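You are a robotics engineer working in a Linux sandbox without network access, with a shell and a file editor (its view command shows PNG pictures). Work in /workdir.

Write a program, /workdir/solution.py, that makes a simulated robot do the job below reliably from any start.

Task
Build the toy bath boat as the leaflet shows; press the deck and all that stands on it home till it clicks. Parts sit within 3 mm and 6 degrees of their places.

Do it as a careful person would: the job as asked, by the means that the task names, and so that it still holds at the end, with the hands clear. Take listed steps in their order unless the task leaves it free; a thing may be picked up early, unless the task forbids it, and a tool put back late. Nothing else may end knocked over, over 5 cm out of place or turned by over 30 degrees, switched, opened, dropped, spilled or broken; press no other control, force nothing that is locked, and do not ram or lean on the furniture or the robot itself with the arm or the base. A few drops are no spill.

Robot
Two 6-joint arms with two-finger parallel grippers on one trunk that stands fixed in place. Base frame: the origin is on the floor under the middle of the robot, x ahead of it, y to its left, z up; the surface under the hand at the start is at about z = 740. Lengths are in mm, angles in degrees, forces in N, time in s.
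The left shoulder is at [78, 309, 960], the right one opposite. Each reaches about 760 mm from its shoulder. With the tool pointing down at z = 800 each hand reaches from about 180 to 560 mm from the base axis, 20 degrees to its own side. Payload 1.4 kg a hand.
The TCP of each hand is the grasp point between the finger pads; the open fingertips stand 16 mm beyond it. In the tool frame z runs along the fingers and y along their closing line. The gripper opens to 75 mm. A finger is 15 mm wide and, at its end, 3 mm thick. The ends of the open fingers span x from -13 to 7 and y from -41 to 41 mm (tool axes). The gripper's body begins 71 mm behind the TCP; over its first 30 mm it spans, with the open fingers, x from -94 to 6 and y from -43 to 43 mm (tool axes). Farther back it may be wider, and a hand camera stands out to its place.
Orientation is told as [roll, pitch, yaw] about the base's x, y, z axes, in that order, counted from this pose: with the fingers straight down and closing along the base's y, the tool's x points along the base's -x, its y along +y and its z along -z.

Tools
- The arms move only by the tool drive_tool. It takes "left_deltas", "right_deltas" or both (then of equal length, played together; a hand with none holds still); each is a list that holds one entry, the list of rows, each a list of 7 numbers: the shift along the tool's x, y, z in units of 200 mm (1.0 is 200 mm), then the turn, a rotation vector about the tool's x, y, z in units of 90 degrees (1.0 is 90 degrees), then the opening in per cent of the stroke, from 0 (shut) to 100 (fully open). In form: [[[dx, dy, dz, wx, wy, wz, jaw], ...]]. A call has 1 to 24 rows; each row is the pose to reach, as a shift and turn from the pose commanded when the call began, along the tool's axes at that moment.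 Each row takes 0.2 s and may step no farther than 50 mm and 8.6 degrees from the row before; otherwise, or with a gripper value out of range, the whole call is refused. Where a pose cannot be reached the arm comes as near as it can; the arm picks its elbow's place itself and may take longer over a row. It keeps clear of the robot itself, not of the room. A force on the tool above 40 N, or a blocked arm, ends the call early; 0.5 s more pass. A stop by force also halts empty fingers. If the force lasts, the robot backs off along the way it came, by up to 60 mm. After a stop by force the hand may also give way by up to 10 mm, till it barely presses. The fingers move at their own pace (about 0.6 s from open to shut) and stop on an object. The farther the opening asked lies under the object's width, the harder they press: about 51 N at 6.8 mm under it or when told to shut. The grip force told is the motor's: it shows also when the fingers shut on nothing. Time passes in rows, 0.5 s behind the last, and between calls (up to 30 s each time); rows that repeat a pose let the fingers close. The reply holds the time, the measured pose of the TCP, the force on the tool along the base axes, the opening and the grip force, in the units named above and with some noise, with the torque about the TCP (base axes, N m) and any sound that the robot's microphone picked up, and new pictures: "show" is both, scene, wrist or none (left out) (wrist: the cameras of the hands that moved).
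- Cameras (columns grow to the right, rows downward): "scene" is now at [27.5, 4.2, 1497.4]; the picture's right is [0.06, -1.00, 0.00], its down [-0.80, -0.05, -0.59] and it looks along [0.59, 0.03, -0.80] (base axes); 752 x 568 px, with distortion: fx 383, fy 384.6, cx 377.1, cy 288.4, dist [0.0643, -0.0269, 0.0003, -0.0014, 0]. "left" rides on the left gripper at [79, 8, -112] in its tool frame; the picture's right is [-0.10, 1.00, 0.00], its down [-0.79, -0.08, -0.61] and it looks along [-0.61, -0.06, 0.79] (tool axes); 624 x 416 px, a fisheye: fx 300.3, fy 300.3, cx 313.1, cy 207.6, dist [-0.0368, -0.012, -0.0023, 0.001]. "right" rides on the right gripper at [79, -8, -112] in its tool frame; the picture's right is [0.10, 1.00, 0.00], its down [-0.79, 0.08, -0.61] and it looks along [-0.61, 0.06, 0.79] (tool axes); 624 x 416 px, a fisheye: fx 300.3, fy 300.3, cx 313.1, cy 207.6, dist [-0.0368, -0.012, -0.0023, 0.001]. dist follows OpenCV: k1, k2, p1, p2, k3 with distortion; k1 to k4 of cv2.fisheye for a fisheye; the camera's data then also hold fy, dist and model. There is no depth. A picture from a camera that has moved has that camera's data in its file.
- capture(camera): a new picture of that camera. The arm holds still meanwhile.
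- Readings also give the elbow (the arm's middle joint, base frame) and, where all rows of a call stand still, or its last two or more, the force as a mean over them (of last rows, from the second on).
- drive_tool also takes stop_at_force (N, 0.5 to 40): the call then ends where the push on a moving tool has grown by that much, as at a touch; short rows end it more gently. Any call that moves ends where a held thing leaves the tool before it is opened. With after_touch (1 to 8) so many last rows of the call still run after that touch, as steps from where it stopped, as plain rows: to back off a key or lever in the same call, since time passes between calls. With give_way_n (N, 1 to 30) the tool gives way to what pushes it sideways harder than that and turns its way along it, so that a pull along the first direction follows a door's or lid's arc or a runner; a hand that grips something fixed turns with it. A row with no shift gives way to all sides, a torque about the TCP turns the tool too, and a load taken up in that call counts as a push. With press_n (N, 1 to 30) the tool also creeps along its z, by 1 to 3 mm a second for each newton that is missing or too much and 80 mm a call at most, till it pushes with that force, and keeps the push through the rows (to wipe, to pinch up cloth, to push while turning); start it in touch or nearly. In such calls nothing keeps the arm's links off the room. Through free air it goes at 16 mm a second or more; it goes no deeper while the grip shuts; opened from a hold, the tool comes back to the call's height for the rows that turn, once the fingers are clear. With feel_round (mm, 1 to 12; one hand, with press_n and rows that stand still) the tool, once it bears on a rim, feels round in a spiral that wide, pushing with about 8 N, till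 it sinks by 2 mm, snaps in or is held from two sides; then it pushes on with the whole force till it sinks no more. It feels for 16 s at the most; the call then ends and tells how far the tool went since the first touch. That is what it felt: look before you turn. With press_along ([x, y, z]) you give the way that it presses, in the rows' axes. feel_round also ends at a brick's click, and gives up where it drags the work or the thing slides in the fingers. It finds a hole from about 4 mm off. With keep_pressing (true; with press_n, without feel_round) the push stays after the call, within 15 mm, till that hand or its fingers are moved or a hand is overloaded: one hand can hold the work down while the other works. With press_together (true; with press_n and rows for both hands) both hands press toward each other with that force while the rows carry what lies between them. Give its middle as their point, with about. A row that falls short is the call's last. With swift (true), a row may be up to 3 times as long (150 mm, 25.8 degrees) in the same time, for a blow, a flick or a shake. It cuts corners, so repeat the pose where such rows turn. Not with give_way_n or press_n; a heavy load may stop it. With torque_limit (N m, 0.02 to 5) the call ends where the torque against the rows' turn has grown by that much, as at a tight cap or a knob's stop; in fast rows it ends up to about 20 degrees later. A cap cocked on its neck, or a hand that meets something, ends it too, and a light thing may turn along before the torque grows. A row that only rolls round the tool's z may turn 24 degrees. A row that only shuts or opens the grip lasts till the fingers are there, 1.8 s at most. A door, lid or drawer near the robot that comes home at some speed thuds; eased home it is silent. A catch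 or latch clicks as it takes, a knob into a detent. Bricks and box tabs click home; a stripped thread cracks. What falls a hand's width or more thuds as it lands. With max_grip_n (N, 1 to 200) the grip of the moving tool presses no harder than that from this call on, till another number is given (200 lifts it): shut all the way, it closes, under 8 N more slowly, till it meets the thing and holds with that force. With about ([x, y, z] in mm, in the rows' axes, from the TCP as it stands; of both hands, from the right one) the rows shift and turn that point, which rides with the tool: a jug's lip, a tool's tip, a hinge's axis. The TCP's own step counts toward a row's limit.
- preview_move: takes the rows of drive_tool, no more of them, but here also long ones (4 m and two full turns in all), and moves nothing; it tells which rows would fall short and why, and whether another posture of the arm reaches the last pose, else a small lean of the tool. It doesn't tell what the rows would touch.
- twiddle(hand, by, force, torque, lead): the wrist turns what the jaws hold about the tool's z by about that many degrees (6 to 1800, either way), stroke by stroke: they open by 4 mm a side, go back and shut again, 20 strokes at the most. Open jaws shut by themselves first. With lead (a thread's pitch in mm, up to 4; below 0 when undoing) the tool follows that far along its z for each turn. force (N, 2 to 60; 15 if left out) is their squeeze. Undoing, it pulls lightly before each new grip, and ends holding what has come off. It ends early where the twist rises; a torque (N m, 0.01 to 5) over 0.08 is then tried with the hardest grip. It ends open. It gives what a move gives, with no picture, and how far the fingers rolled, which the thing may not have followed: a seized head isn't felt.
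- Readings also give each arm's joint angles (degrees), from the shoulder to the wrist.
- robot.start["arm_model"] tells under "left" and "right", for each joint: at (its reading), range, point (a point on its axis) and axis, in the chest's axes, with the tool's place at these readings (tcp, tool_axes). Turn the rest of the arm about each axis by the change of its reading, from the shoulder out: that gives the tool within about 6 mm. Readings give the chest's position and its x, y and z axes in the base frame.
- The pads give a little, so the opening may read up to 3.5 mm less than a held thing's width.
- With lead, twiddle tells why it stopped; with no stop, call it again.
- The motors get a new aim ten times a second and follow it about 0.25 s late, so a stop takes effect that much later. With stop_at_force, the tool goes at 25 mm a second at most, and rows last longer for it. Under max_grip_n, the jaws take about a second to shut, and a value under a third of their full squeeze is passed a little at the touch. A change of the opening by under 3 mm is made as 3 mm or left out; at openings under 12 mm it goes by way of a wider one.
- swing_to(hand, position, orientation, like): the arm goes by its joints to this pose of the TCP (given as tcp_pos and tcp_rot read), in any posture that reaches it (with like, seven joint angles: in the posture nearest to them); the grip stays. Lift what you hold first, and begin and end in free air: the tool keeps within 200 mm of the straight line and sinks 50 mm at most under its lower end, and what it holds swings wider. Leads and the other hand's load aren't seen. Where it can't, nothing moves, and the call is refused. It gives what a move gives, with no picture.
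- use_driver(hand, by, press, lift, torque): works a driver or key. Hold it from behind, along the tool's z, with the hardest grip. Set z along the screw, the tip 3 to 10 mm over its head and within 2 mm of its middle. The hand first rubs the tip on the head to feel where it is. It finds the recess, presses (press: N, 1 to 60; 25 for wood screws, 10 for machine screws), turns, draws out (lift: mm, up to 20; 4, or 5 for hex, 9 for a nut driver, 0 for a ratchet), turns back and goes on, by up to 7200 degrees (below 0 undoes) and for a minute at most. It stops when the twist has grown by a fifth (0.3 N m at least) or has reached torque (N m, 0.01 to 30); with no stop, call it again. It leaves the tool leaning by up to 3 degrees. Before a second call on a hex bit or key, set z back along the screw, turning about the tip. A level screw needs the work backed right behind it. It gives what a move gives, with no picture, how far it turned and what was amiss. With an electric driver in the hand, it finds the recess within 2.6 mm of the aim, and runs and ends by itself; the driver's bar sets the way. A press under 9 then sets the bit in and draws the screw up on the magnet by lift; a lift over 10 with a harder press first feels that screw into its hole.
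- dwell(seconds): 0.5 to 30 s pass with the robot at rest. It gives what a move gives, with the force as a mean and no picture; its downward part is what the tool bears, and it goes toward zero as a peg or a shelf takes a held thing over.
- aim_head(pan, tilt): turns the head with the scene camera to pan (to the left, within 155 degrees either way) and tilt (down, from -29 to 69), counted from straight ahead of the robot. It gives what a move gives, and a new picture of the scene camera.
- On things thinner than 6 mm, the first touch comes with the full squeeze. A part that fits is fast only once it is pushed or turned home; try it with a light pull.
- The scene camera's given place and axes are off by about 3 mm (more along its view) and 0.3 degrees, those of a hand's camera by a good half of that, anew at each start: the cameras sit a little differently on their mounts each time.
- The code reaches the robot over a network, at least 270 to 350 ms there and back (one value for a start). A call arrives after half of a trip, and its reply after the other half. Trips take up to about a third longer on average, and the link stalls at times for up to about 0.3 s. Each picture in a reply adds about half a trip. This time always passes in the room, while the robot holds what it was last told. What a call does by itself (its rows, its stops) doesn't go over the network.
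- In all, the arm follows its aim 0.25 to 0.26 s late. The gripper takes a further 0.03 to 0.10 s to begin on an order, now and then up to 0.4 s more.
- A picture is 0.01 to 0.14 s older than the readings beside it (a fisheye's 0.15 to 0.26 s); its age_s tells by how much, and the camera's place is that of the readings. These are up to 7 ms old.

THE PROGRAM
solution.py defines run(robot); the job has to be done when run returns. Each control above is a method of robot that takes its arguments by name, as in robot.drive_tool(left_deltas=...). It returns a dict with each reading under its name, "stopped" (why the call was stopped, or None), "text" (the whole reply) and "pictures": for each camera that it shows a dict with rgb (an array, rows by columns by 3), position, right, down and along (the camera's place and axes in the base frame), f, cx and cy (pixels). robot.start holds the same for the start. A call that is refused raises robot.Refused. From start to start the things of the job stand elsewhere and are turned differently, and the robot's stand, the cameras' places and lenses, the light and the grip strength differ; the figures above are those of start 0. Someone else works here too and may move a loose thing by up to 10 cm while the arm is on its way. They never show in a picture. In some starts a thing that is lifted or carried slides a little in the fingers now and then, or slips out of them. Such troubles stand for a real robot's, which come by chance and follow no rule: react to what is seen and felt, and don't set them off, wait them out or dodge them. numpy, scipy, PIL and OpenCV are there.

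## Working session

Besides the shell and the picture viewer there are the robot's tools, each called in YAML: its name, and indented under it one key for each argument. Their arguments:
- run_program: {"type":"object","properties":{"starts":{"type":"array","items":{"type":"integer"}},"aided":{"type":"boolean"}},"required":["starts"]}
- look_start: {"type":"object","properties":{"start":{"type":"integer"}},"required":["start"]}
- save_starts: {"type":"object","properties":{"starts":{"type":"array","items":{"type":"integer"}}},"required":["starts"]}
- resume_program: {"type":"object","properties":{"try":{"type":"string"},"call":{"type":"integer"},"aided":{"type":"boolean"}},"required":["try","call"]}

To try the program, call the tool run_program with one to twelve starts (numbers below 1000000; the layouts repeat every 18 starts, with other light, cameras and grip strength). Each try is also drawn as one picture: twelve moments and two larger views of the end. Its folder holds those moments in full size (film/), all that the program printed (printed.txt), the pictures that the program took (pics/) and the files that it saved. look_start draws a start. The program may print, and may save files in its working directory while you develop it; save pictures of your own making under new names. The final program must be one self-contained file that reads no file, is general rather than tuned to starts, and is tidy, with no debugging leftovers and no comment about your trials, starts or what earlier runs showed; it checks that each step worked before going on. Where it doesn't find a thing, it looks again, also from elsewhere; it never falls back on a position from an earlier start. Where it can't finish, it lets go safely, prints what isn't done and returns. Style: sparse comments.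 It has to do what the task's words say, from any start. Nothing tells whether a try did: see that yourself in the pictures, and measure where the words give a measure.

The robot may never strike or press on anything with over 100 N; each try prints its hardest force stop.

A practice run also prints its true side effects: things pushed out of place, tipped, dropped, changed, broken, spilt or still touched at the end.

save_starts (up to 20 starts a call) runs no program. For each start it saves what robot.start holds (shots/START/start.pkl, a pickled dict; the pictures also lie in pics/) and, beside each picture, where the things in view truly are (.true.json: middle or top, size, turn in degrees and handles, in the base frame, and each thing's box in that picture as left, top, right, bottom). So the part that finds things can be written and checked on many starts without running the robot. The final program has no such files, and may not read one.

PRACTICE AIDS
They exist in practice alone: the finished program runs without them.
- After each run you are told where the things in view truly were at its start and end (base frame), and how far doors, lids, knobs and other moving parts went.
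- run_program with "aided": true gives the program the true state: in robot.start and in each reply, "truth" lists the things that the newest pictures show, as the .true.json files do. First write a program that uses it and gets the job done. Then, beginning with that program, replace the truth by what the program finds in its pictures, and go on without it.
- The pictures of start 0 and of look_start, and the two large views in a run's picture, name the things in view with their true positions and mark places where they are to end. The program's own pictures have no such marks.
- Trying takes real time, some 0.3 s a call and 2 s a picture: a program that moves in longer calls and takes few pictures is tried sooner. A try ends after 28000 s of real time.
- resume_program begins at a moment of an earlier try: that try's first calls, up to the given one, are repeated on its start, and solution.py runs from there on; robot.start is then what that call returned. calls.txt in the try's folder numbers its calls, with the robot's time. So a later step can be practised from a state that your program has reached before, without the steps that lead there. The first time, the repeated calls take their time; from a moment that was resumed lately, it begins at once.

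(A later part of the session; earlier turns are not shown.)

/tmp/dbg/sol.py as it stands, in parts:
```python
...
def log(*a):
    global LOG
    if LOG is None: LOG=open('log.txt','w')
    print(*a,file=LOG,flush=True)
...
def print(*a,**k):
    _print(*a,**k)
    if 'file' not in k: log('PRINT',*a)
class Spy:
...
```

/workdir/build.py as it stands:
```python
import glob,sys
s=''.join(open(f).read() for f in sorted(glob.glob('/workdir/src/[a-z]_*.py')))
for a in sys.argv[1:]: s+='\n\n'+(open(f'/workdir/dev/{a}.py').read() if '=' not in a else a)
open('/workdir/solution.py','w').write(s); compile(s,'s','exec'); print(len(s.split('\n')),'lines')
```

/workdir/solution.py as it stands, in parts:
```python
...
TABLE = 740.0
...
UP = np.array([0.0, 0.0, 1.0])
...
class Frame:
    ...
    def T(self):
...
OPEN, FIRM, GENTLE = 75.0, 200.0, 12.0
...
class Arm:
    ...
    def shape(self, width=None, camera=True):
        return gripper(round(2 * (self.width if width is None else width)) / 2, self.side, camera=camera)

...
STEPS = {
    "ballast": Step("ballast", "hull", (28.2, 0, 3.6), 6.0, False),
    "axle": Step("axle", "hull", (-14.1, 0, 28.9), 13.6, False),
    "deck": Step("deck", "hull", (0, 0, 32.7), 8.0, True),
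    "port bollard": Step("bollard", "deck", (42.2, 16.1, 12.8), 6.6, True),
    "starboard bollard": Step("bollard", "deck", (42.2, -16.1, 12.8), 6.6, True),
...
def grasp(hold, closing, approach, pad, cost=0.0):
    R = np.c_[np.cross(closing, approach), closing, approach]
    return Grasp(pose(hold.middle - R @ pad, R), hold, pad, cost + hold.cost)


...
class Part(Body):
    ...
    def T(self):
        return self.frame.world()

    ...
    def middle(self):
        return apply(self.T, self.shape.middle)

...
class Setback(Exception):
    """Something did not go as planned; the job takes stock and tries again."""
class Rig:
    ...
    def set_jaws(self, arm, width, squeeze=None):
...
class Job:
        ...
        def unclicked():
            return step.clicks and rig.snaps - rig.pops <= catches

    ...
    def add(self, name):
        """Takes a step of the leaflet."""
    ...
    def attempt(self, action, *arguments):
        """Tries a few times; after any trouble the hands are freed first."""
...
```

```bash
cd /workdir; grep -l "left the tool" runs/*/printed.txt | sed 's#runs/##;s#/printed.txt##' | tr '\n' ' '; echo; for f in $(grep -l "left the tool" runs/*/log.txt); do echo "== $f"; awk '/^PICK/{p=$0} /left the tool/&&/!!/{print substr(p,1,60), "->", $3, $4,$5,$6,$7; n=1} n&&/found/{print substr($0,1,150); n=0}' $f; done; cat dev/exp11.py
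```

```text
012_start11 018_start1 020_start40 022_start54 022_start58 024_start200 027_start219 027_start220 033_start235 034_start241 035_start90001 035_start90017 042_start5 044_start307 044_start309 045_start315 049_start414 049_start50005 
== runs/012_start11/log.txt
PICK ballast call 140 t=318.5 left at[381.6 134.4 749. ] z-a -> 157 stopped in row 4
  found 162 ballast [356.1 126.3 749. ] up [ 0. -0.  1.] support 0.51  true-est [ 6.9 -0.3  0. ] tilt 0 yaw 89.0/90
== runs/018_start1/log.txt
PICK deck call 243 t=407.3 right at[682.8  46.4 756.8] z-axi -> 260 stopped in row 7
  found 265 deck [616.3 107.2 756.8] up [-0.  0.  1.] support 0.94  true-est [-7.3 -2.2  1.2] tilt 1 yaw 120.0/120
== runs/020_start40/log.txt
PICK stack call 716 t=1255.1 right at[ 471.1 -278.4  760. ]  -> 729 stopped in row 10
  found 733 stack [ 492.5 -277.4  748.9] up [1.  0.1 0. ] support 0.95  true-est [-3.5  4.4  0.1] tilt 90 yaw -127.0/54
== runs/022_start54/log.txt
PICK ballast call 164 t=299.0 right at[ 272.7 -161.1  749. ] -> 180 stopped in row 4
  found 185 ballast [ 279.1 -173.8  749. ] up [ 0. -0.  1.] support 0.81  true-est [-2.1  4.8 -0. ] tilt 0 yaw -92.0/87
== runs/022_start58/log.txt
PICK axle call 175 t=342.4 left at[431.  516.4 765.1] z-axis -> 187 stopped in row 13
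  found 191 axle [446.3 270.7 765.2] up [1. 0. 0.] support 0.76  true-est [-4.3 -1.7 -0.2] tilt 0 yaw -128.0/154
== runs/042_start5/log.txt
PICK beacon call 1099 t=1752.7 right at[ 541.7 -252.7  749.  -> 1185 stopped in row 1
_note=Rig.note; FAKE={'balks':0}
def note2(self,reply):
    s=self.snaps; _note(self,reply); name=SPY.get('name')
    if self.snaps>s and name in('port bollard','mast','beacon'): self.snaps=s; log('SWALLOWED snap',name)
    elif self.snaps>s and name in('deck','roof','pennant') and name not in FAKE: FAKE[name]=1; self.pops+=1; log('FAKE pop',name)
Rig.note=note2
_regrip=Job.regrip
def regrip2(self,arm,seat,opening):
    _regrip(self,arm,seat,opening); name=SPY['name']
    log('REGRIP',name,self.rig.robot.n,'width',arm.width,'in hand',gap(arm.load.frame.T,inv(arm.load.grasp.T))[:3])
    if FAKE.get(name)==1: FAKE[name]=2; self.rig.snaps+=1; log('FAKE snap',name)
Job.regrip=regrip2
spy_wrap(Job,'withdraw',lambda job,r,arm,height,clear:log('WITHDRAW',SPY['name'],job.rig.robot.n,r,round(height(),1),job.rig.hull.support,spy_true(job.rig.robot,job.rig.hull)))
_put=Job.put
def put2(self,part,move,wary=True):
    if part.kind!='hull' and FAKE['balks']<3:
        FAKE['balks']+=1; self.rig.travel(move.arm,shifted(move.goal,UP*45)@inv(part.frame.T)); raise Setback('fake balk')
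    return _put(self,part,move,wary)
Job.put=put2
```

```bash
cd /workdir; cat > dev/exp13.py <<'E'
# stress: every part is dropped once while carried
RNG=np.random.default_rng(int(time.time()*1000)%100000); DROPPED=set(); ARMED={}
_pick=Job.pick
def pick2(self,part,move):
    _pick(self,part,move)
    last=move.goal[2,3]>TABLE+1 and part.kind!='axle' and self.fitted and np.linalg.norm(move.goal[:2,3]-self.rig.hull.middle[:2])<95
    if id(part) not in DROPPED and (last or part.kind in('hull','axle') or RNG.random()<.5): ARMED[move.arm.name]=part
Job.pick=pick2
_drive=Rig.drive
def drive2(self,arm,aims,mm=40.0,degrees=7.0):
    part=ARMED.pop(arm.name) if mm==48 and arm.name in ARMED else None
    if part is not None and part is arm.load:
        ks=[k for k in range(1,len(aims)-2) if part is self.hull or min(np.linalg.norm(T[:2,3]-self.hull.middle[:2]) for T in aims[k:k+3])>110+part.shape.radius]
        if ks:
            k=RNG.choice(ks); DROPPED.add(id(part)); _drive(self,arm,aims[:k],mm,degrees); arm.jaw=min(OPEN,arm.width+14)
            _drive(self,arm,aims[k:k+2],mm,degrees); self.set_jaws(arm,min(OPEN,part.grasp.hold.width+25)); arm.jaw=0.0
            log('DROPPED',part.kind,self.robot.n,part.middle)
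            raise Setback('fake slip of '+part.kind)
    return _drive(self,arm,aims,mm,degrees)
Rig.drive=drive2
def run(robot):
    job=Job(Spy(robot))
    if job.attempt(job.prepare) and job.attempt(job.moor):
        for name in STEPS:
            if STEPS[name].on in job.fitted and (name!='deck' or 'axle' in job.fitted) and not job.attempt(job.add,name): print('GAVE UP',name)
    job.attempt(job.free_hands)
    print('undone',[name for name in STEPS if name not in job.fitted or job.unclicked[name]])
E
cp solution.py dev/sol_055.py; python build.py spy exp13
```

```text
2327 lines
```

run_program:
  starts: [54,55,58,60,87,69]
  aided: true

```text
start 54: the program ran to its end; ended at 2888 s after 1622 calls; force stops 0; side effects: none; picture: runs/055_start54/film.png
truly, at the start (base frame, mm): red boat hull middle [695.0, -118.0, 760.0], turned -90.0 degrees; steel ballast block middle [665.0, 218.0, 749.0], turned 8.0 degrees; green paddle axle middle [433.0, 284.0, 765.0], turned -171.0 degrees; orange life ring middle [523.0, 191.0, 744.0], turned 127.0 degrees; orange life ring middle [510.0, 319.0, 744.0], turned 38.0 degrees; beige boat deck middle [407.0, 94.0, 757.0], turned -5.0 degrees; black bollard middle [393.0, 183.0, 748.0], turned 130.0 degrees; black bollard middle [462.0, 194.0, 748.0], turned 57.0 degrees; white cabin middle [578.0, -5.0, 758.0], turned -112.0 degrees; blue wheelhouse middle [379.0, -94.0, 753.0], turned 20.0 degrees; red roof middle [459.0, -115.0, 749.0], turned -25.0 degrees; green beacon middle [479.0, -236.0, 749.0], turned -42.0 degrees; white mast middle [587.0, -119.0, 795.0], turned -118.0 degrees; blue pennant middle [725.0, -271.0, 744.0], turned -158.0 degrees; yellow smokestack middle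 [369.0, -301.0, 749.0], turned 113.0 degrees; yellow smokestack middle [569.0, -411.0, 749.0], turned 60.0 degrees
truly, at the end (base frame, mm): red boat hull middle [325.0, 3.0, 760.0], turned -178.0 degrees; green paddle axle middle [340.0, 4.0, 769.0], turned -178.0 degrees; orange life ring middle [404.0, 6.0, 800.0], turned -13.0 degrees; beige boat deck middle [325.0, 3.0, 790.0], turned -178.0 degrees; black bollard middle [284.0, -14.0, 794.0], turned -95.0 degrees; black bollard middle [451.0, 174.0, 748.0], turned 145.0 degrees; white cabin middle [343.0, 3.0, 804.0], turned -178.0 degrees; blue wheelhouse middle [319.0, 3.0, 830.0], turned -178.0 degrees; red roof middle [319.0, 3.0, 850.0], turned 2.0 degrees; green beacon middle [319.0, 3.0, 860.0], turned 138.0 degrees; white mast middle [254.0, 1.0, 831.0], turned 16.0 degrees; blue pennant middle [268.0, 1.0, 877.0], turned -178.0 degrees; yellow smokestack middle [371.0, 4.0, 834.0], turned 18.0 degrees; yellow smokestack middle [347.0, 4.0, 834.0], turned -171.0 degrees
Setback: fake slip of hull
Setback: fake slip of ballast
Setback: fake slip of axle
Setback: fake slip of deck
Setback: fake slip of bollard
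Setback: fake slip of bollard
Setback: there is no way to take the bollard
Setback: there is no way to take the bollard
Setback: there is no way to take the bollard
Setback: there is no way to take the bollard
Setback: there is no way to take the bollard
Setback: there is no way to take the bollard
Setback: there is no way to take the bollard
Setback: there is no way to take the bollard
Setback: there is no way to take the bollard
GAVE UP starboard bollard
Setback: fake slip of ring
Setback: fake slip of ring
Setback: fake slip of cabin
Setback: fake slip of stack
Setback: fake slip of stack
Setback: fake slip of wheelhouse
Setback: fake slip of roof
Setback: fake slip of beacon
Setback: fake slip of mast
Setback: fake slip of pennant
undone ['starboard bollard']

start 55: the program ran to its end; ended at 2708 s after 1554 calls; force stops 0; side effects: none; picture: runs/055_start55/film.png
truly, at the start (base frame, mm): red boat hull middle [486.0, -91.0, 760.0], turned 161.0 degrees; steel ballast block middle [687.0, 366.0, 749.0], turned 53.0 degrees; green paddle axle middle [660.0, 251.0, 765.0], turned 125.0 degrees; orange life ring middle [469.0, 201.0, 744.0], turned -143.0 degrees; orange life ring middle [629.0, -4.0, 744.0], turned 171.0 degrees; beige boat deck middle [716.0, 26.0, 757.0], turned 103.0 degrees; black bollard middle [461.0, 269.0, 748.0], turned 23.0 degrees; black bollard middle [570.0, 92.0, 748.0], turned -86.0 degrees; white cabin middle [699.0, -150.0, 758.0], turned 160.0 degrees; blue wheelhouse middle [416.0, -308.0, 753.0], turned -113.0 degrees; red roof middle [485.0, -331.0, 749.0], turned -110.0 degrees; green beacon middle [429.0, -391.0, 749.0], turned 4.0 degrees; white mast middle [634.0, -293.0, 795.0],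 turned -71.0 degrees; blue pennant middle [367.0, -397.0, 744.0], turned 69.0 degrees; yellow smokestack middle [547.0, 37.0, 749.0], turned -41.0 degrees; yellow smokestack middle [552.0, -356.0, 749.0], turned 71.0 degrees
truly, at the end (base frame, mm): red boat hull middle [327.0, -3.0, 760.0], turned -179.0 degrees; green paddle axle middle [342.0, -3.0, 769.0], turned -179.0 degrees; orange life ring middle [406.0, -1.0, 800.0], turned -40.0 degrees; beige boat deck middle [327.0, -3.0, 790.0], turned -179.0 degrees; black bollard middle [285.0, 12.0, 794.0], turned 14.0 degrees; black bollard middle [286.0, -20.0, 794.0], turned -85.0 degrees; white cabin middle [344.0, -3.0, 804.0], turned -179.0 degrees; blue wheelhouse middle [320.0, -3.0, 830.0], turned 1.0 degrees; red roof middle [320.0, -3.0, 850.0], turned -179.0 degrees; green beacon middle [320.0, -3.0, 860.0], turned 121.0 degrees; white mast middle [255.0, -5.0, 831.0], turned 86.0 degrees; blue pennant middle [269.0, -4.0, 877.0], turned -179.0 degrees; yellow smokestack middle [372.0, -2.0, 834.0], turned -68.0 degrees; yellow smokestack middle [348.0, -3.0, 834.0], turned 136.0 degrees
Setback: fake slip of hull
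Setback: fake slip of ballast
Setback: fake slip of axle
Setback: fake slip of deck
Setback: fake slip of bollard
Setback: fake slip of bollard
Setback: fake slip of ring
Setback: fake slip of ring
Setback: fake slip of cabin
Setback: fake slip of stack
Setback: fake slip of stack
Setback: fake slip of wheelhouse
Setback: fake slip of roof
Setback: fake slip of beacon
Setback: fake slip of mast
Setback: fake slip of pennant
undone []

start 58: the program ran to its end; ended at 2933 s after 1586 calls; force stops 0; side effects: none; picture: runs/055_start58/film.png
truly, at the start (base frame, mm): red boat hull middle [549.0, 84.0, 760.0], turned -91.0 degrees; steel ballast block middle [415.0, 5.0, 749.0], turned 28.0 degrees; green paddle axle middle [426.0, 514.0, 765.0], turned -62.0 degrees; orange life ring middle [341.0, 194.0, 744.0], turned -147.0 degrees; orange life ring middle [372.0, 330.0, 744.0], turned -131.0 degrees; beige boat deck middle [722.0, 280.0, 757.0], turned -21.0 degrees; black bollard middle [454.0, 146.0, 748.0], turned -129.0 degrees; black bollard middle [673.0, 161.0, 748.0], turned -158.0 degrees; white cabin middle [307.0, -13.0, 758.0], turned 28.0 degrees; blue wheelhouse middle [688.0, 21.0, 753.0], turned 3.0 degrees; red roof middle [390.0, -135.0, 749.0], turned 121.0 degrees; green beacon middle [593.0, -222.0, 749.0], turned 105.0 degrees; white mast middle [577.0, -86.0, 795.0], turned -53.0 degrees; blue pennant middle [675.0, -179.0, 744.0], turned 25.0 degrees; yellow smokestack middle [568.0, -282.0, 749.0], turned -56.0 degrees; yellow smokestack middle [381.0, -308.0, 749.0], turned -165.0 degrees
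truly, at the end (base frame, mm): red boat hull middle [331.0, -4.0, 760.0], turned 180.0 degrees; green paddle axle middle [346.0, -3.0, 769.0], turned 180.0 degrees; orange life ring middle [411.0, -5.0, 800.0], turned 50.0 degrees; beige boat deck middle [331.0, -4.0, 790.0], turned 180.0 degrees; black bollard middle [289.0, -20.0, 794.0], turned 107.0 degrees; black bollard middle [290.0, 12.0, 794.0], turned -37.0 degrees; white cabin middle [348.0, -4.0, 804.0], turned 180.0 degrees; blue wheelhouse middle [324.0, -4.0, 830.0], turned -1.0 degrees; red roof middle [324.0, -4.0, 850.0], turned 180.0 degrees; green beacon middle [324.0, -4.0, 860.0], turned 140.0 degrees; white mast middle [259.0, -4.0, 831.0], turned -36.0 degrees; blue pennant middle [273.0, -4.0, 877.0], turned 180.0 degrees; yellow smokestack middle [352.0, -4.0, 834.0], turned -68.0 degrees; yellow smokestack middle [376.0, -5.0, 834.0], turned 35.0 degrees
Setback: the ballast is not where it was
Setback: the left arm stopped: stopped in row 5 (left hand): the held thing left the tool; the commanded pose is now the measured one
Setback: fake slip of ballast
Setback: fake slip of hull
Setback: fake slip of axle
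Setback: the left arm stopped: stopped in row 24 (left hand): the held thing left the tool; the commanded pose is now the measured one
Setback: fake slip of deck
Setback: fake slip of bollard
Setback: fake slip of bollard
Setback: fake slip of ring
Setback: fake slip of ring
Setback: fake slip of cabin
Setback: fake slip of stack
Setback: fake slip of stack
Setback: fake slip of wheelhouse
Setback: fake slip of beacon
Setback: fake slip of mast
Setback: fake slip of pennant
undone []

start 60: the program ran to its end; ended at 3689 s after 1929 calls; force stops 0; side effects: none; picture: runs/055_start60/film.png
truly, at the start (base frame, mm): red boat hull middle [314.0, -145.0, 760.0], turned 87.0 degrees; steel ballast block middle [563.0, 158.0, 749.0], turned -163.0 degrees; green paddle axle middle [609.0, 321.0, 765.0], turned 77.0 degrees; orange life ring middle [458.0, 78.0, 744.0], turned -24.0 degrees; orange life ring middle [657.0, -8.0, 744.0], turned -71.0 degrees; beige boat deck middle [564.0, -57.0, 757.0], turned -104.0 degrees; black bollard middle [323.0, 321.0, 748.0], turned 122.0 degrees; black bollard middle [430.0, -29.0, 748.0], turned 21.0 degrees; white cabin middle [301.0, -375.0, 758.0], turned -93.0 degrees; blue wheelhouse middle [658.0, -133.0, 753.0], turned 74.0 degrees; red roof middle [381.0, -41.0, 749.0], turned 4.0 degrees; green beacon middle [275.0, -292.0, 749.0], turned 157.0 degrees; white mast middle [621.0, -234.0, 795.0], turned -81.0 degrees; blue pennant middle [499.0, -334.0, 744.0], turned 160.0 degrees; yellow smokestack middle [393.0, -271.0, 749.0], turned 45.0 degrees; yellow smokestack middle [628.0, -400.0, 749.0], turned 21.0 degrees
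truly, at the end (base frame, mm): red boat hull middle [328.0, -3.0, 760.0], turned -179.0 degrees; green paddle axle middle [343.0, -2.0, 769.0], turned -179.0 degrees; orange life ring middle [408.0, -2.0, 800.0], turned 27.0 degrees; beige boat deck middle [328.0, -3.0, 790.0], turned -179.0 degrees; black bollard middle [286.0, 13.0, 794.0], turned -26.0 degrees; black bollard middle [287.0, -19.0, 794.0], turned 6.0 degrees; white cabin middle [345.0, -2.0, 804.0], turned -179.0 degrees; blue wheelhouse middle [321.0, -3.0, 830.0], turned 1.0 degrees; red roof middle [321.0, -3.0, 850.0], turned 1.0 degrees; green beacon middle [204.0, -278.0, 748.0], turned 74.0 degrees; white mast middle [256.0, -4.0, 831.0], turned 47.0 degrees; blue pennant middle [270.0, -3.0, 877.0], turned -179.0 degrees; yellow smokestack middle [373.0, -2.0, 834.0], turned -69.0 degrees; yellow smokestack middle [349.0, -2.0, 834.0], turned -104.0 degrees
Setback: fake slip of hull
Setback: the hull is not where it was
Setback: fake slip of ballast
Setback: fake slip of axle
Setback: fake slip of bollard
Setback: fake slip of bollard
Setback: fake slip of ring
Setback: fake slip of ring
Setback: fake slip of cabin
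Setback: fake slip of stack
Setback: fake slip of stack
Setback: fake slip of wheelhouse
Setback: fake slip of roof
Setback: fake slip of beacon
Setback: no beacon is in sight
Setback: no beacon is in sight
Setback: no beacon is in sight
Setback: no beacon is in sight
Setback: no beacon is in sight
Setback: no beacon is in sight
Setback: no beacon is in sight
Setback: no beacon is in sight
Setback: no beacon is in sight
GAVE UP beacon
Setback: fake slip of mast
Setback: fake slip of pennant
undone ['beacon']

start 87: the program ran to its end; ended at 3535 s after 1760 calls; force stops 0; side effects: none; picture: runs/055_start87/film.png
truly, at the start (base frame, mm): red boat hull middle [469.0, 124.0, 760.0], turned 93.0 degrees; steel ballast block middle [716.0, 209.0, 749.0], turned 105.0 degrees; green paddle axle middle [680.0, 477.0, 765.0], turned 81.0 degrees; orange life ring middle [571.0, 238.0, 744.0], turned 25.0 degrees; orange life ring middle [284.0, 322.0, 744.0], turned -19.0 degrees; beige boat deck middle [612.0, 17.0, 757.0], turned 98.0 degrees; black bollard middle [547.0, 368.0, 748.0], turned 135.0 degrees; black bollard middle [542.0, 287.0, 748.0], turned -159.0 degrees; white cabin middle [526.0, -333.0, 758.0], turned -129.0 degrees; blue wheelhouse middle [697.0, -19.0, 753.0], turned 40.0 degrees; red roof middle [767.0, -115.0, 749.0], turned 68.0 degrees; green beacon middle [404.0, -25.0, 749.0], turned 35.0 degrees; white mast middle [593.0, -160.0, 795.0], turned -93.0 degrees; blue pennant middle [332.0, -236.0, 744.0], turned -65.0 degrees; yellow smokestack middle [671.0, -256.0, 749.0], turned -78.0 degrees; yellow smokestack middle [347.0, 31.0, 749.0], turned -167.0 degrees
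truly, at the end (base frame, mm): red boat hull middle [335.0, -10.0, 760.0], turned 174.0 degrees; green paddle axle middle [349.0, -12.0, 769.0], turned -7.0 degrees; orange life ring middle [414.0, -18.0, 800.0], turned -27.0 degrees; beige boat deck middle [335.0, -10.0, 790.0], turned 174.0 degrees; black bollard middle [295.0, 10.0, 794.0], turned 132.0 degrees; black bollard middle [292.0, -22.0, 794.0], turned -22.0 degrees; white cabin middle [352.0, -11.0, 804.0], turned 174.0 degrees; blue wheelhouse middle [328.0, -9.0, 830.0], turned -6.0 degrees; red roof middle [705.0, 3.0, 750.0], turned -172.0 degrees; green beacon middle [429.0, -159.0, 749.0], turned 83.0 degrees; white mast middle [264.0, -3.0, 831.0], turned -64.0 degrees; blue pennant middle [277.0, -4.0, 877.0], turned 174.0 degrees; yellow smokestack middle [356.0, -12.0, 834.0], turned -180.0 degrees; yellow smokestack middle [380.0, -15.0, 834.0], turned 146.0 degrees
Setback: fake slip of stack
Setback: fake slip of beacon
Setback: fake slip of hull
Setback: fake slip of ballast
Setback: fake slip of axle
Setback: fake slip of deck
Setback: fake slip of bollard
Setback: fake slip of bollard
Setback: fake slip of ring
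Setback: fake slip of ring
Setback: fake slip of cabin
Setback: fake slip of stack
Setback: fake slip of wheelhouse
Setback: fake slip of roof
Setback: the roof is not where it seemed
Setback: the roof is not where it was
Setback: the roof is not where it was
Setback: the roof is not where it was
Setback: the roof is not where it was
Setback: the roof is not where it was
Setback: the roof is not where it was
Setback: the roof is not where it was
Setback: the roof is not where it was
GAVE UP roof
Setback: fake slip of mast
Setback: fake slip of pennant
undone ['roof', 'beacon']

start 69: the program ran to its end; ended at 3450 s after 1818 calls; force stops 0; side effects: none; picture: runs/055_start69/film.png
truly, at the start (base frame, mm): red boat hull middle [469.0, 124.0, 760.0], turned 93.0 degrees; steel ballast block middle [716.0, 209.0, 749.0], turned 105.0 degrees; green paddle axle middle [680.0, 477.0, 765.0], turned 81.0 degrees; orange life ring middle [571.0, 238.0, 744.0], turned 25.0 degrees; orange life ring middle [284.0, 322.0, 744.0], turned -19.0 degrees; beige boat deck middle [612.0, 17.0, 757.0], turned 98.0 degrees; black bollard middle [547.0, 368.0, 748.0], turned 135.0 degrees; black bollard middle [542.0, 287.0, 748.0], turned -159.0 degrees; white cabin middle [526.0, -333.0, 758.0], turned -129.0 degrees; blue wheelhouse middle [697.0, -19.0, 753.0], turned 40.0 degrees; red roof middle [767.0, -115.0, 749.0], turned 68.0 degrees; green beacon middle [404.0, -25.0, 749.0], turned 35.0 degrees; white mast middle [593.0, -160.0, 795.0], turned -93.0 degrees; blue pennant middle [332.0, -236.0, 744.0], turned -65.0 degrees; yellow smokestack middle [671.0, -256.0, 749.0], turned -78.0 degrees; yellow smokestack middle [347.0, 31.0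, 749.0], turned -167.0 degrees
truly, at the end (base frame, mm): red boat hull middle [324.0, 9.0, 760.0], turned -179.0 degrees; green paddle axle middle [339.0, 9.0, 769.0], turned -180.0 degrees; orange life ring middle [404.0, 9.0, 800.0], turned -175.0 degrees; beige boat deck middle [324.0, 9.0, 790.0], turned -180.0 degrees; black bollard middle [547.0, 368.0, 748.0], turned 135.0 degrees; black bollard middle [477.0, 231.0, 748.0], turned -23.0 degrees; white cabin middle [342.0, 9.0, 804.0], turned 180.0 degrees; blue wheelhouse middle [318.0, 9.0, 830.0], turned 180.0 degrees; red roof middle [318.0, 9.0, 850.0], turned 0.0 degrees; green beacon middle [318.0, 9.0, 860.0], turned 35.0 degrees; white mast middle [253.0, 8.0, 831.0], turned -3.0 degrees; blue pennant middle [267.0, 8.0, 877.0], turned -180.0 degrees; yellow smokestack middle [346.0, 9.0, 834.0], turned 32.0 degrees; yellow smokestack middle [370.0, 9.0, 834.0], turned -165.0 degrees
Setback: fake slip of stack
Setback: fake slip of hull
Setback: fake slip of ballast
Setback: fake slip of axle
Setback: fake slip of deck
Setback: fake slip of bollard
Setback: fake slip of ring
Setback: there is no way to take the bollard
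Setback: there is no way to take the bollard
Setback: there is no way to take the bollard
Setback: there is no way to take the bollard
Setback: there is no way to take the bollard
Setback: there is no way to take the bollard
Setback: there is no way to take the bollard
Setback: there is no way to take the bollard
GAVE UP port bollard
Setback: there is no way to take the bollard
Setback: there is no way to take the bollard
Setback: there is no way to take the bollard
Setback: there is no way to take the bollard
Setback: there is no way to take the bollard
Setback: there is no way to take the bollard
Setback: there is no way to take the bollard
Setback: there is no way to take the bollard
Setback: there is no way to take the bollard
Setback: there is no way to take the bollard
GAVE UP starboard bollard
Setback: fake slip of ring
Setback: fake slip of cabin
Setback: fake slip of stack
Setback: fake slip of wheelhouse
Setback: fake slip of mast
Setback: fake slip of roof
Setback: fake slip of beacon
Setback: fake slip of pennant
undone ['port bollard', 'starboard bollard']
```

```bash
cd /workdir && python build.py && wc -l solution.py && cmp solution.py dev/sol_055.py; ls src runs | head -80
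```

```text
2191 lines
2190 solution.py
runs:
002_start3
003_start6
004_start10
004_start16
005_start1
006_start1
007_start1
008_start1
009_start10
010_start10
011_start0
011_start1
011_start2
011_start3
011_start4
011_start5
011_start6
011_start7
011_start8
012_start10
012_start11
012_start2
012_start8
013_start11
014_start10
014_start11
014_start13
014_start17
014_start6
014_start8
015_start11
016_start0
016_start10
016_start11
016_start2
016_start3
016_start8
017_start15
017_start21
017_start3
018_start1
018_start12
018_start13
018_start14
018_start15
018_start16
018_start17
018_start4
018_start5
018_start6
018_start7
018_start9
020_start36
020_start37
020_start38
020_start39
020_start40
020_start42
020_start44
020_start46
020_start47
020_start48
020_start51
020_start53
022_start54
022_start55
022_start57
022_start58
022_start59
022_start60
022_start61
022_start62
022_start63
022_start67
022_start69
022_start70
023_start1
024_start200
024_start201
```

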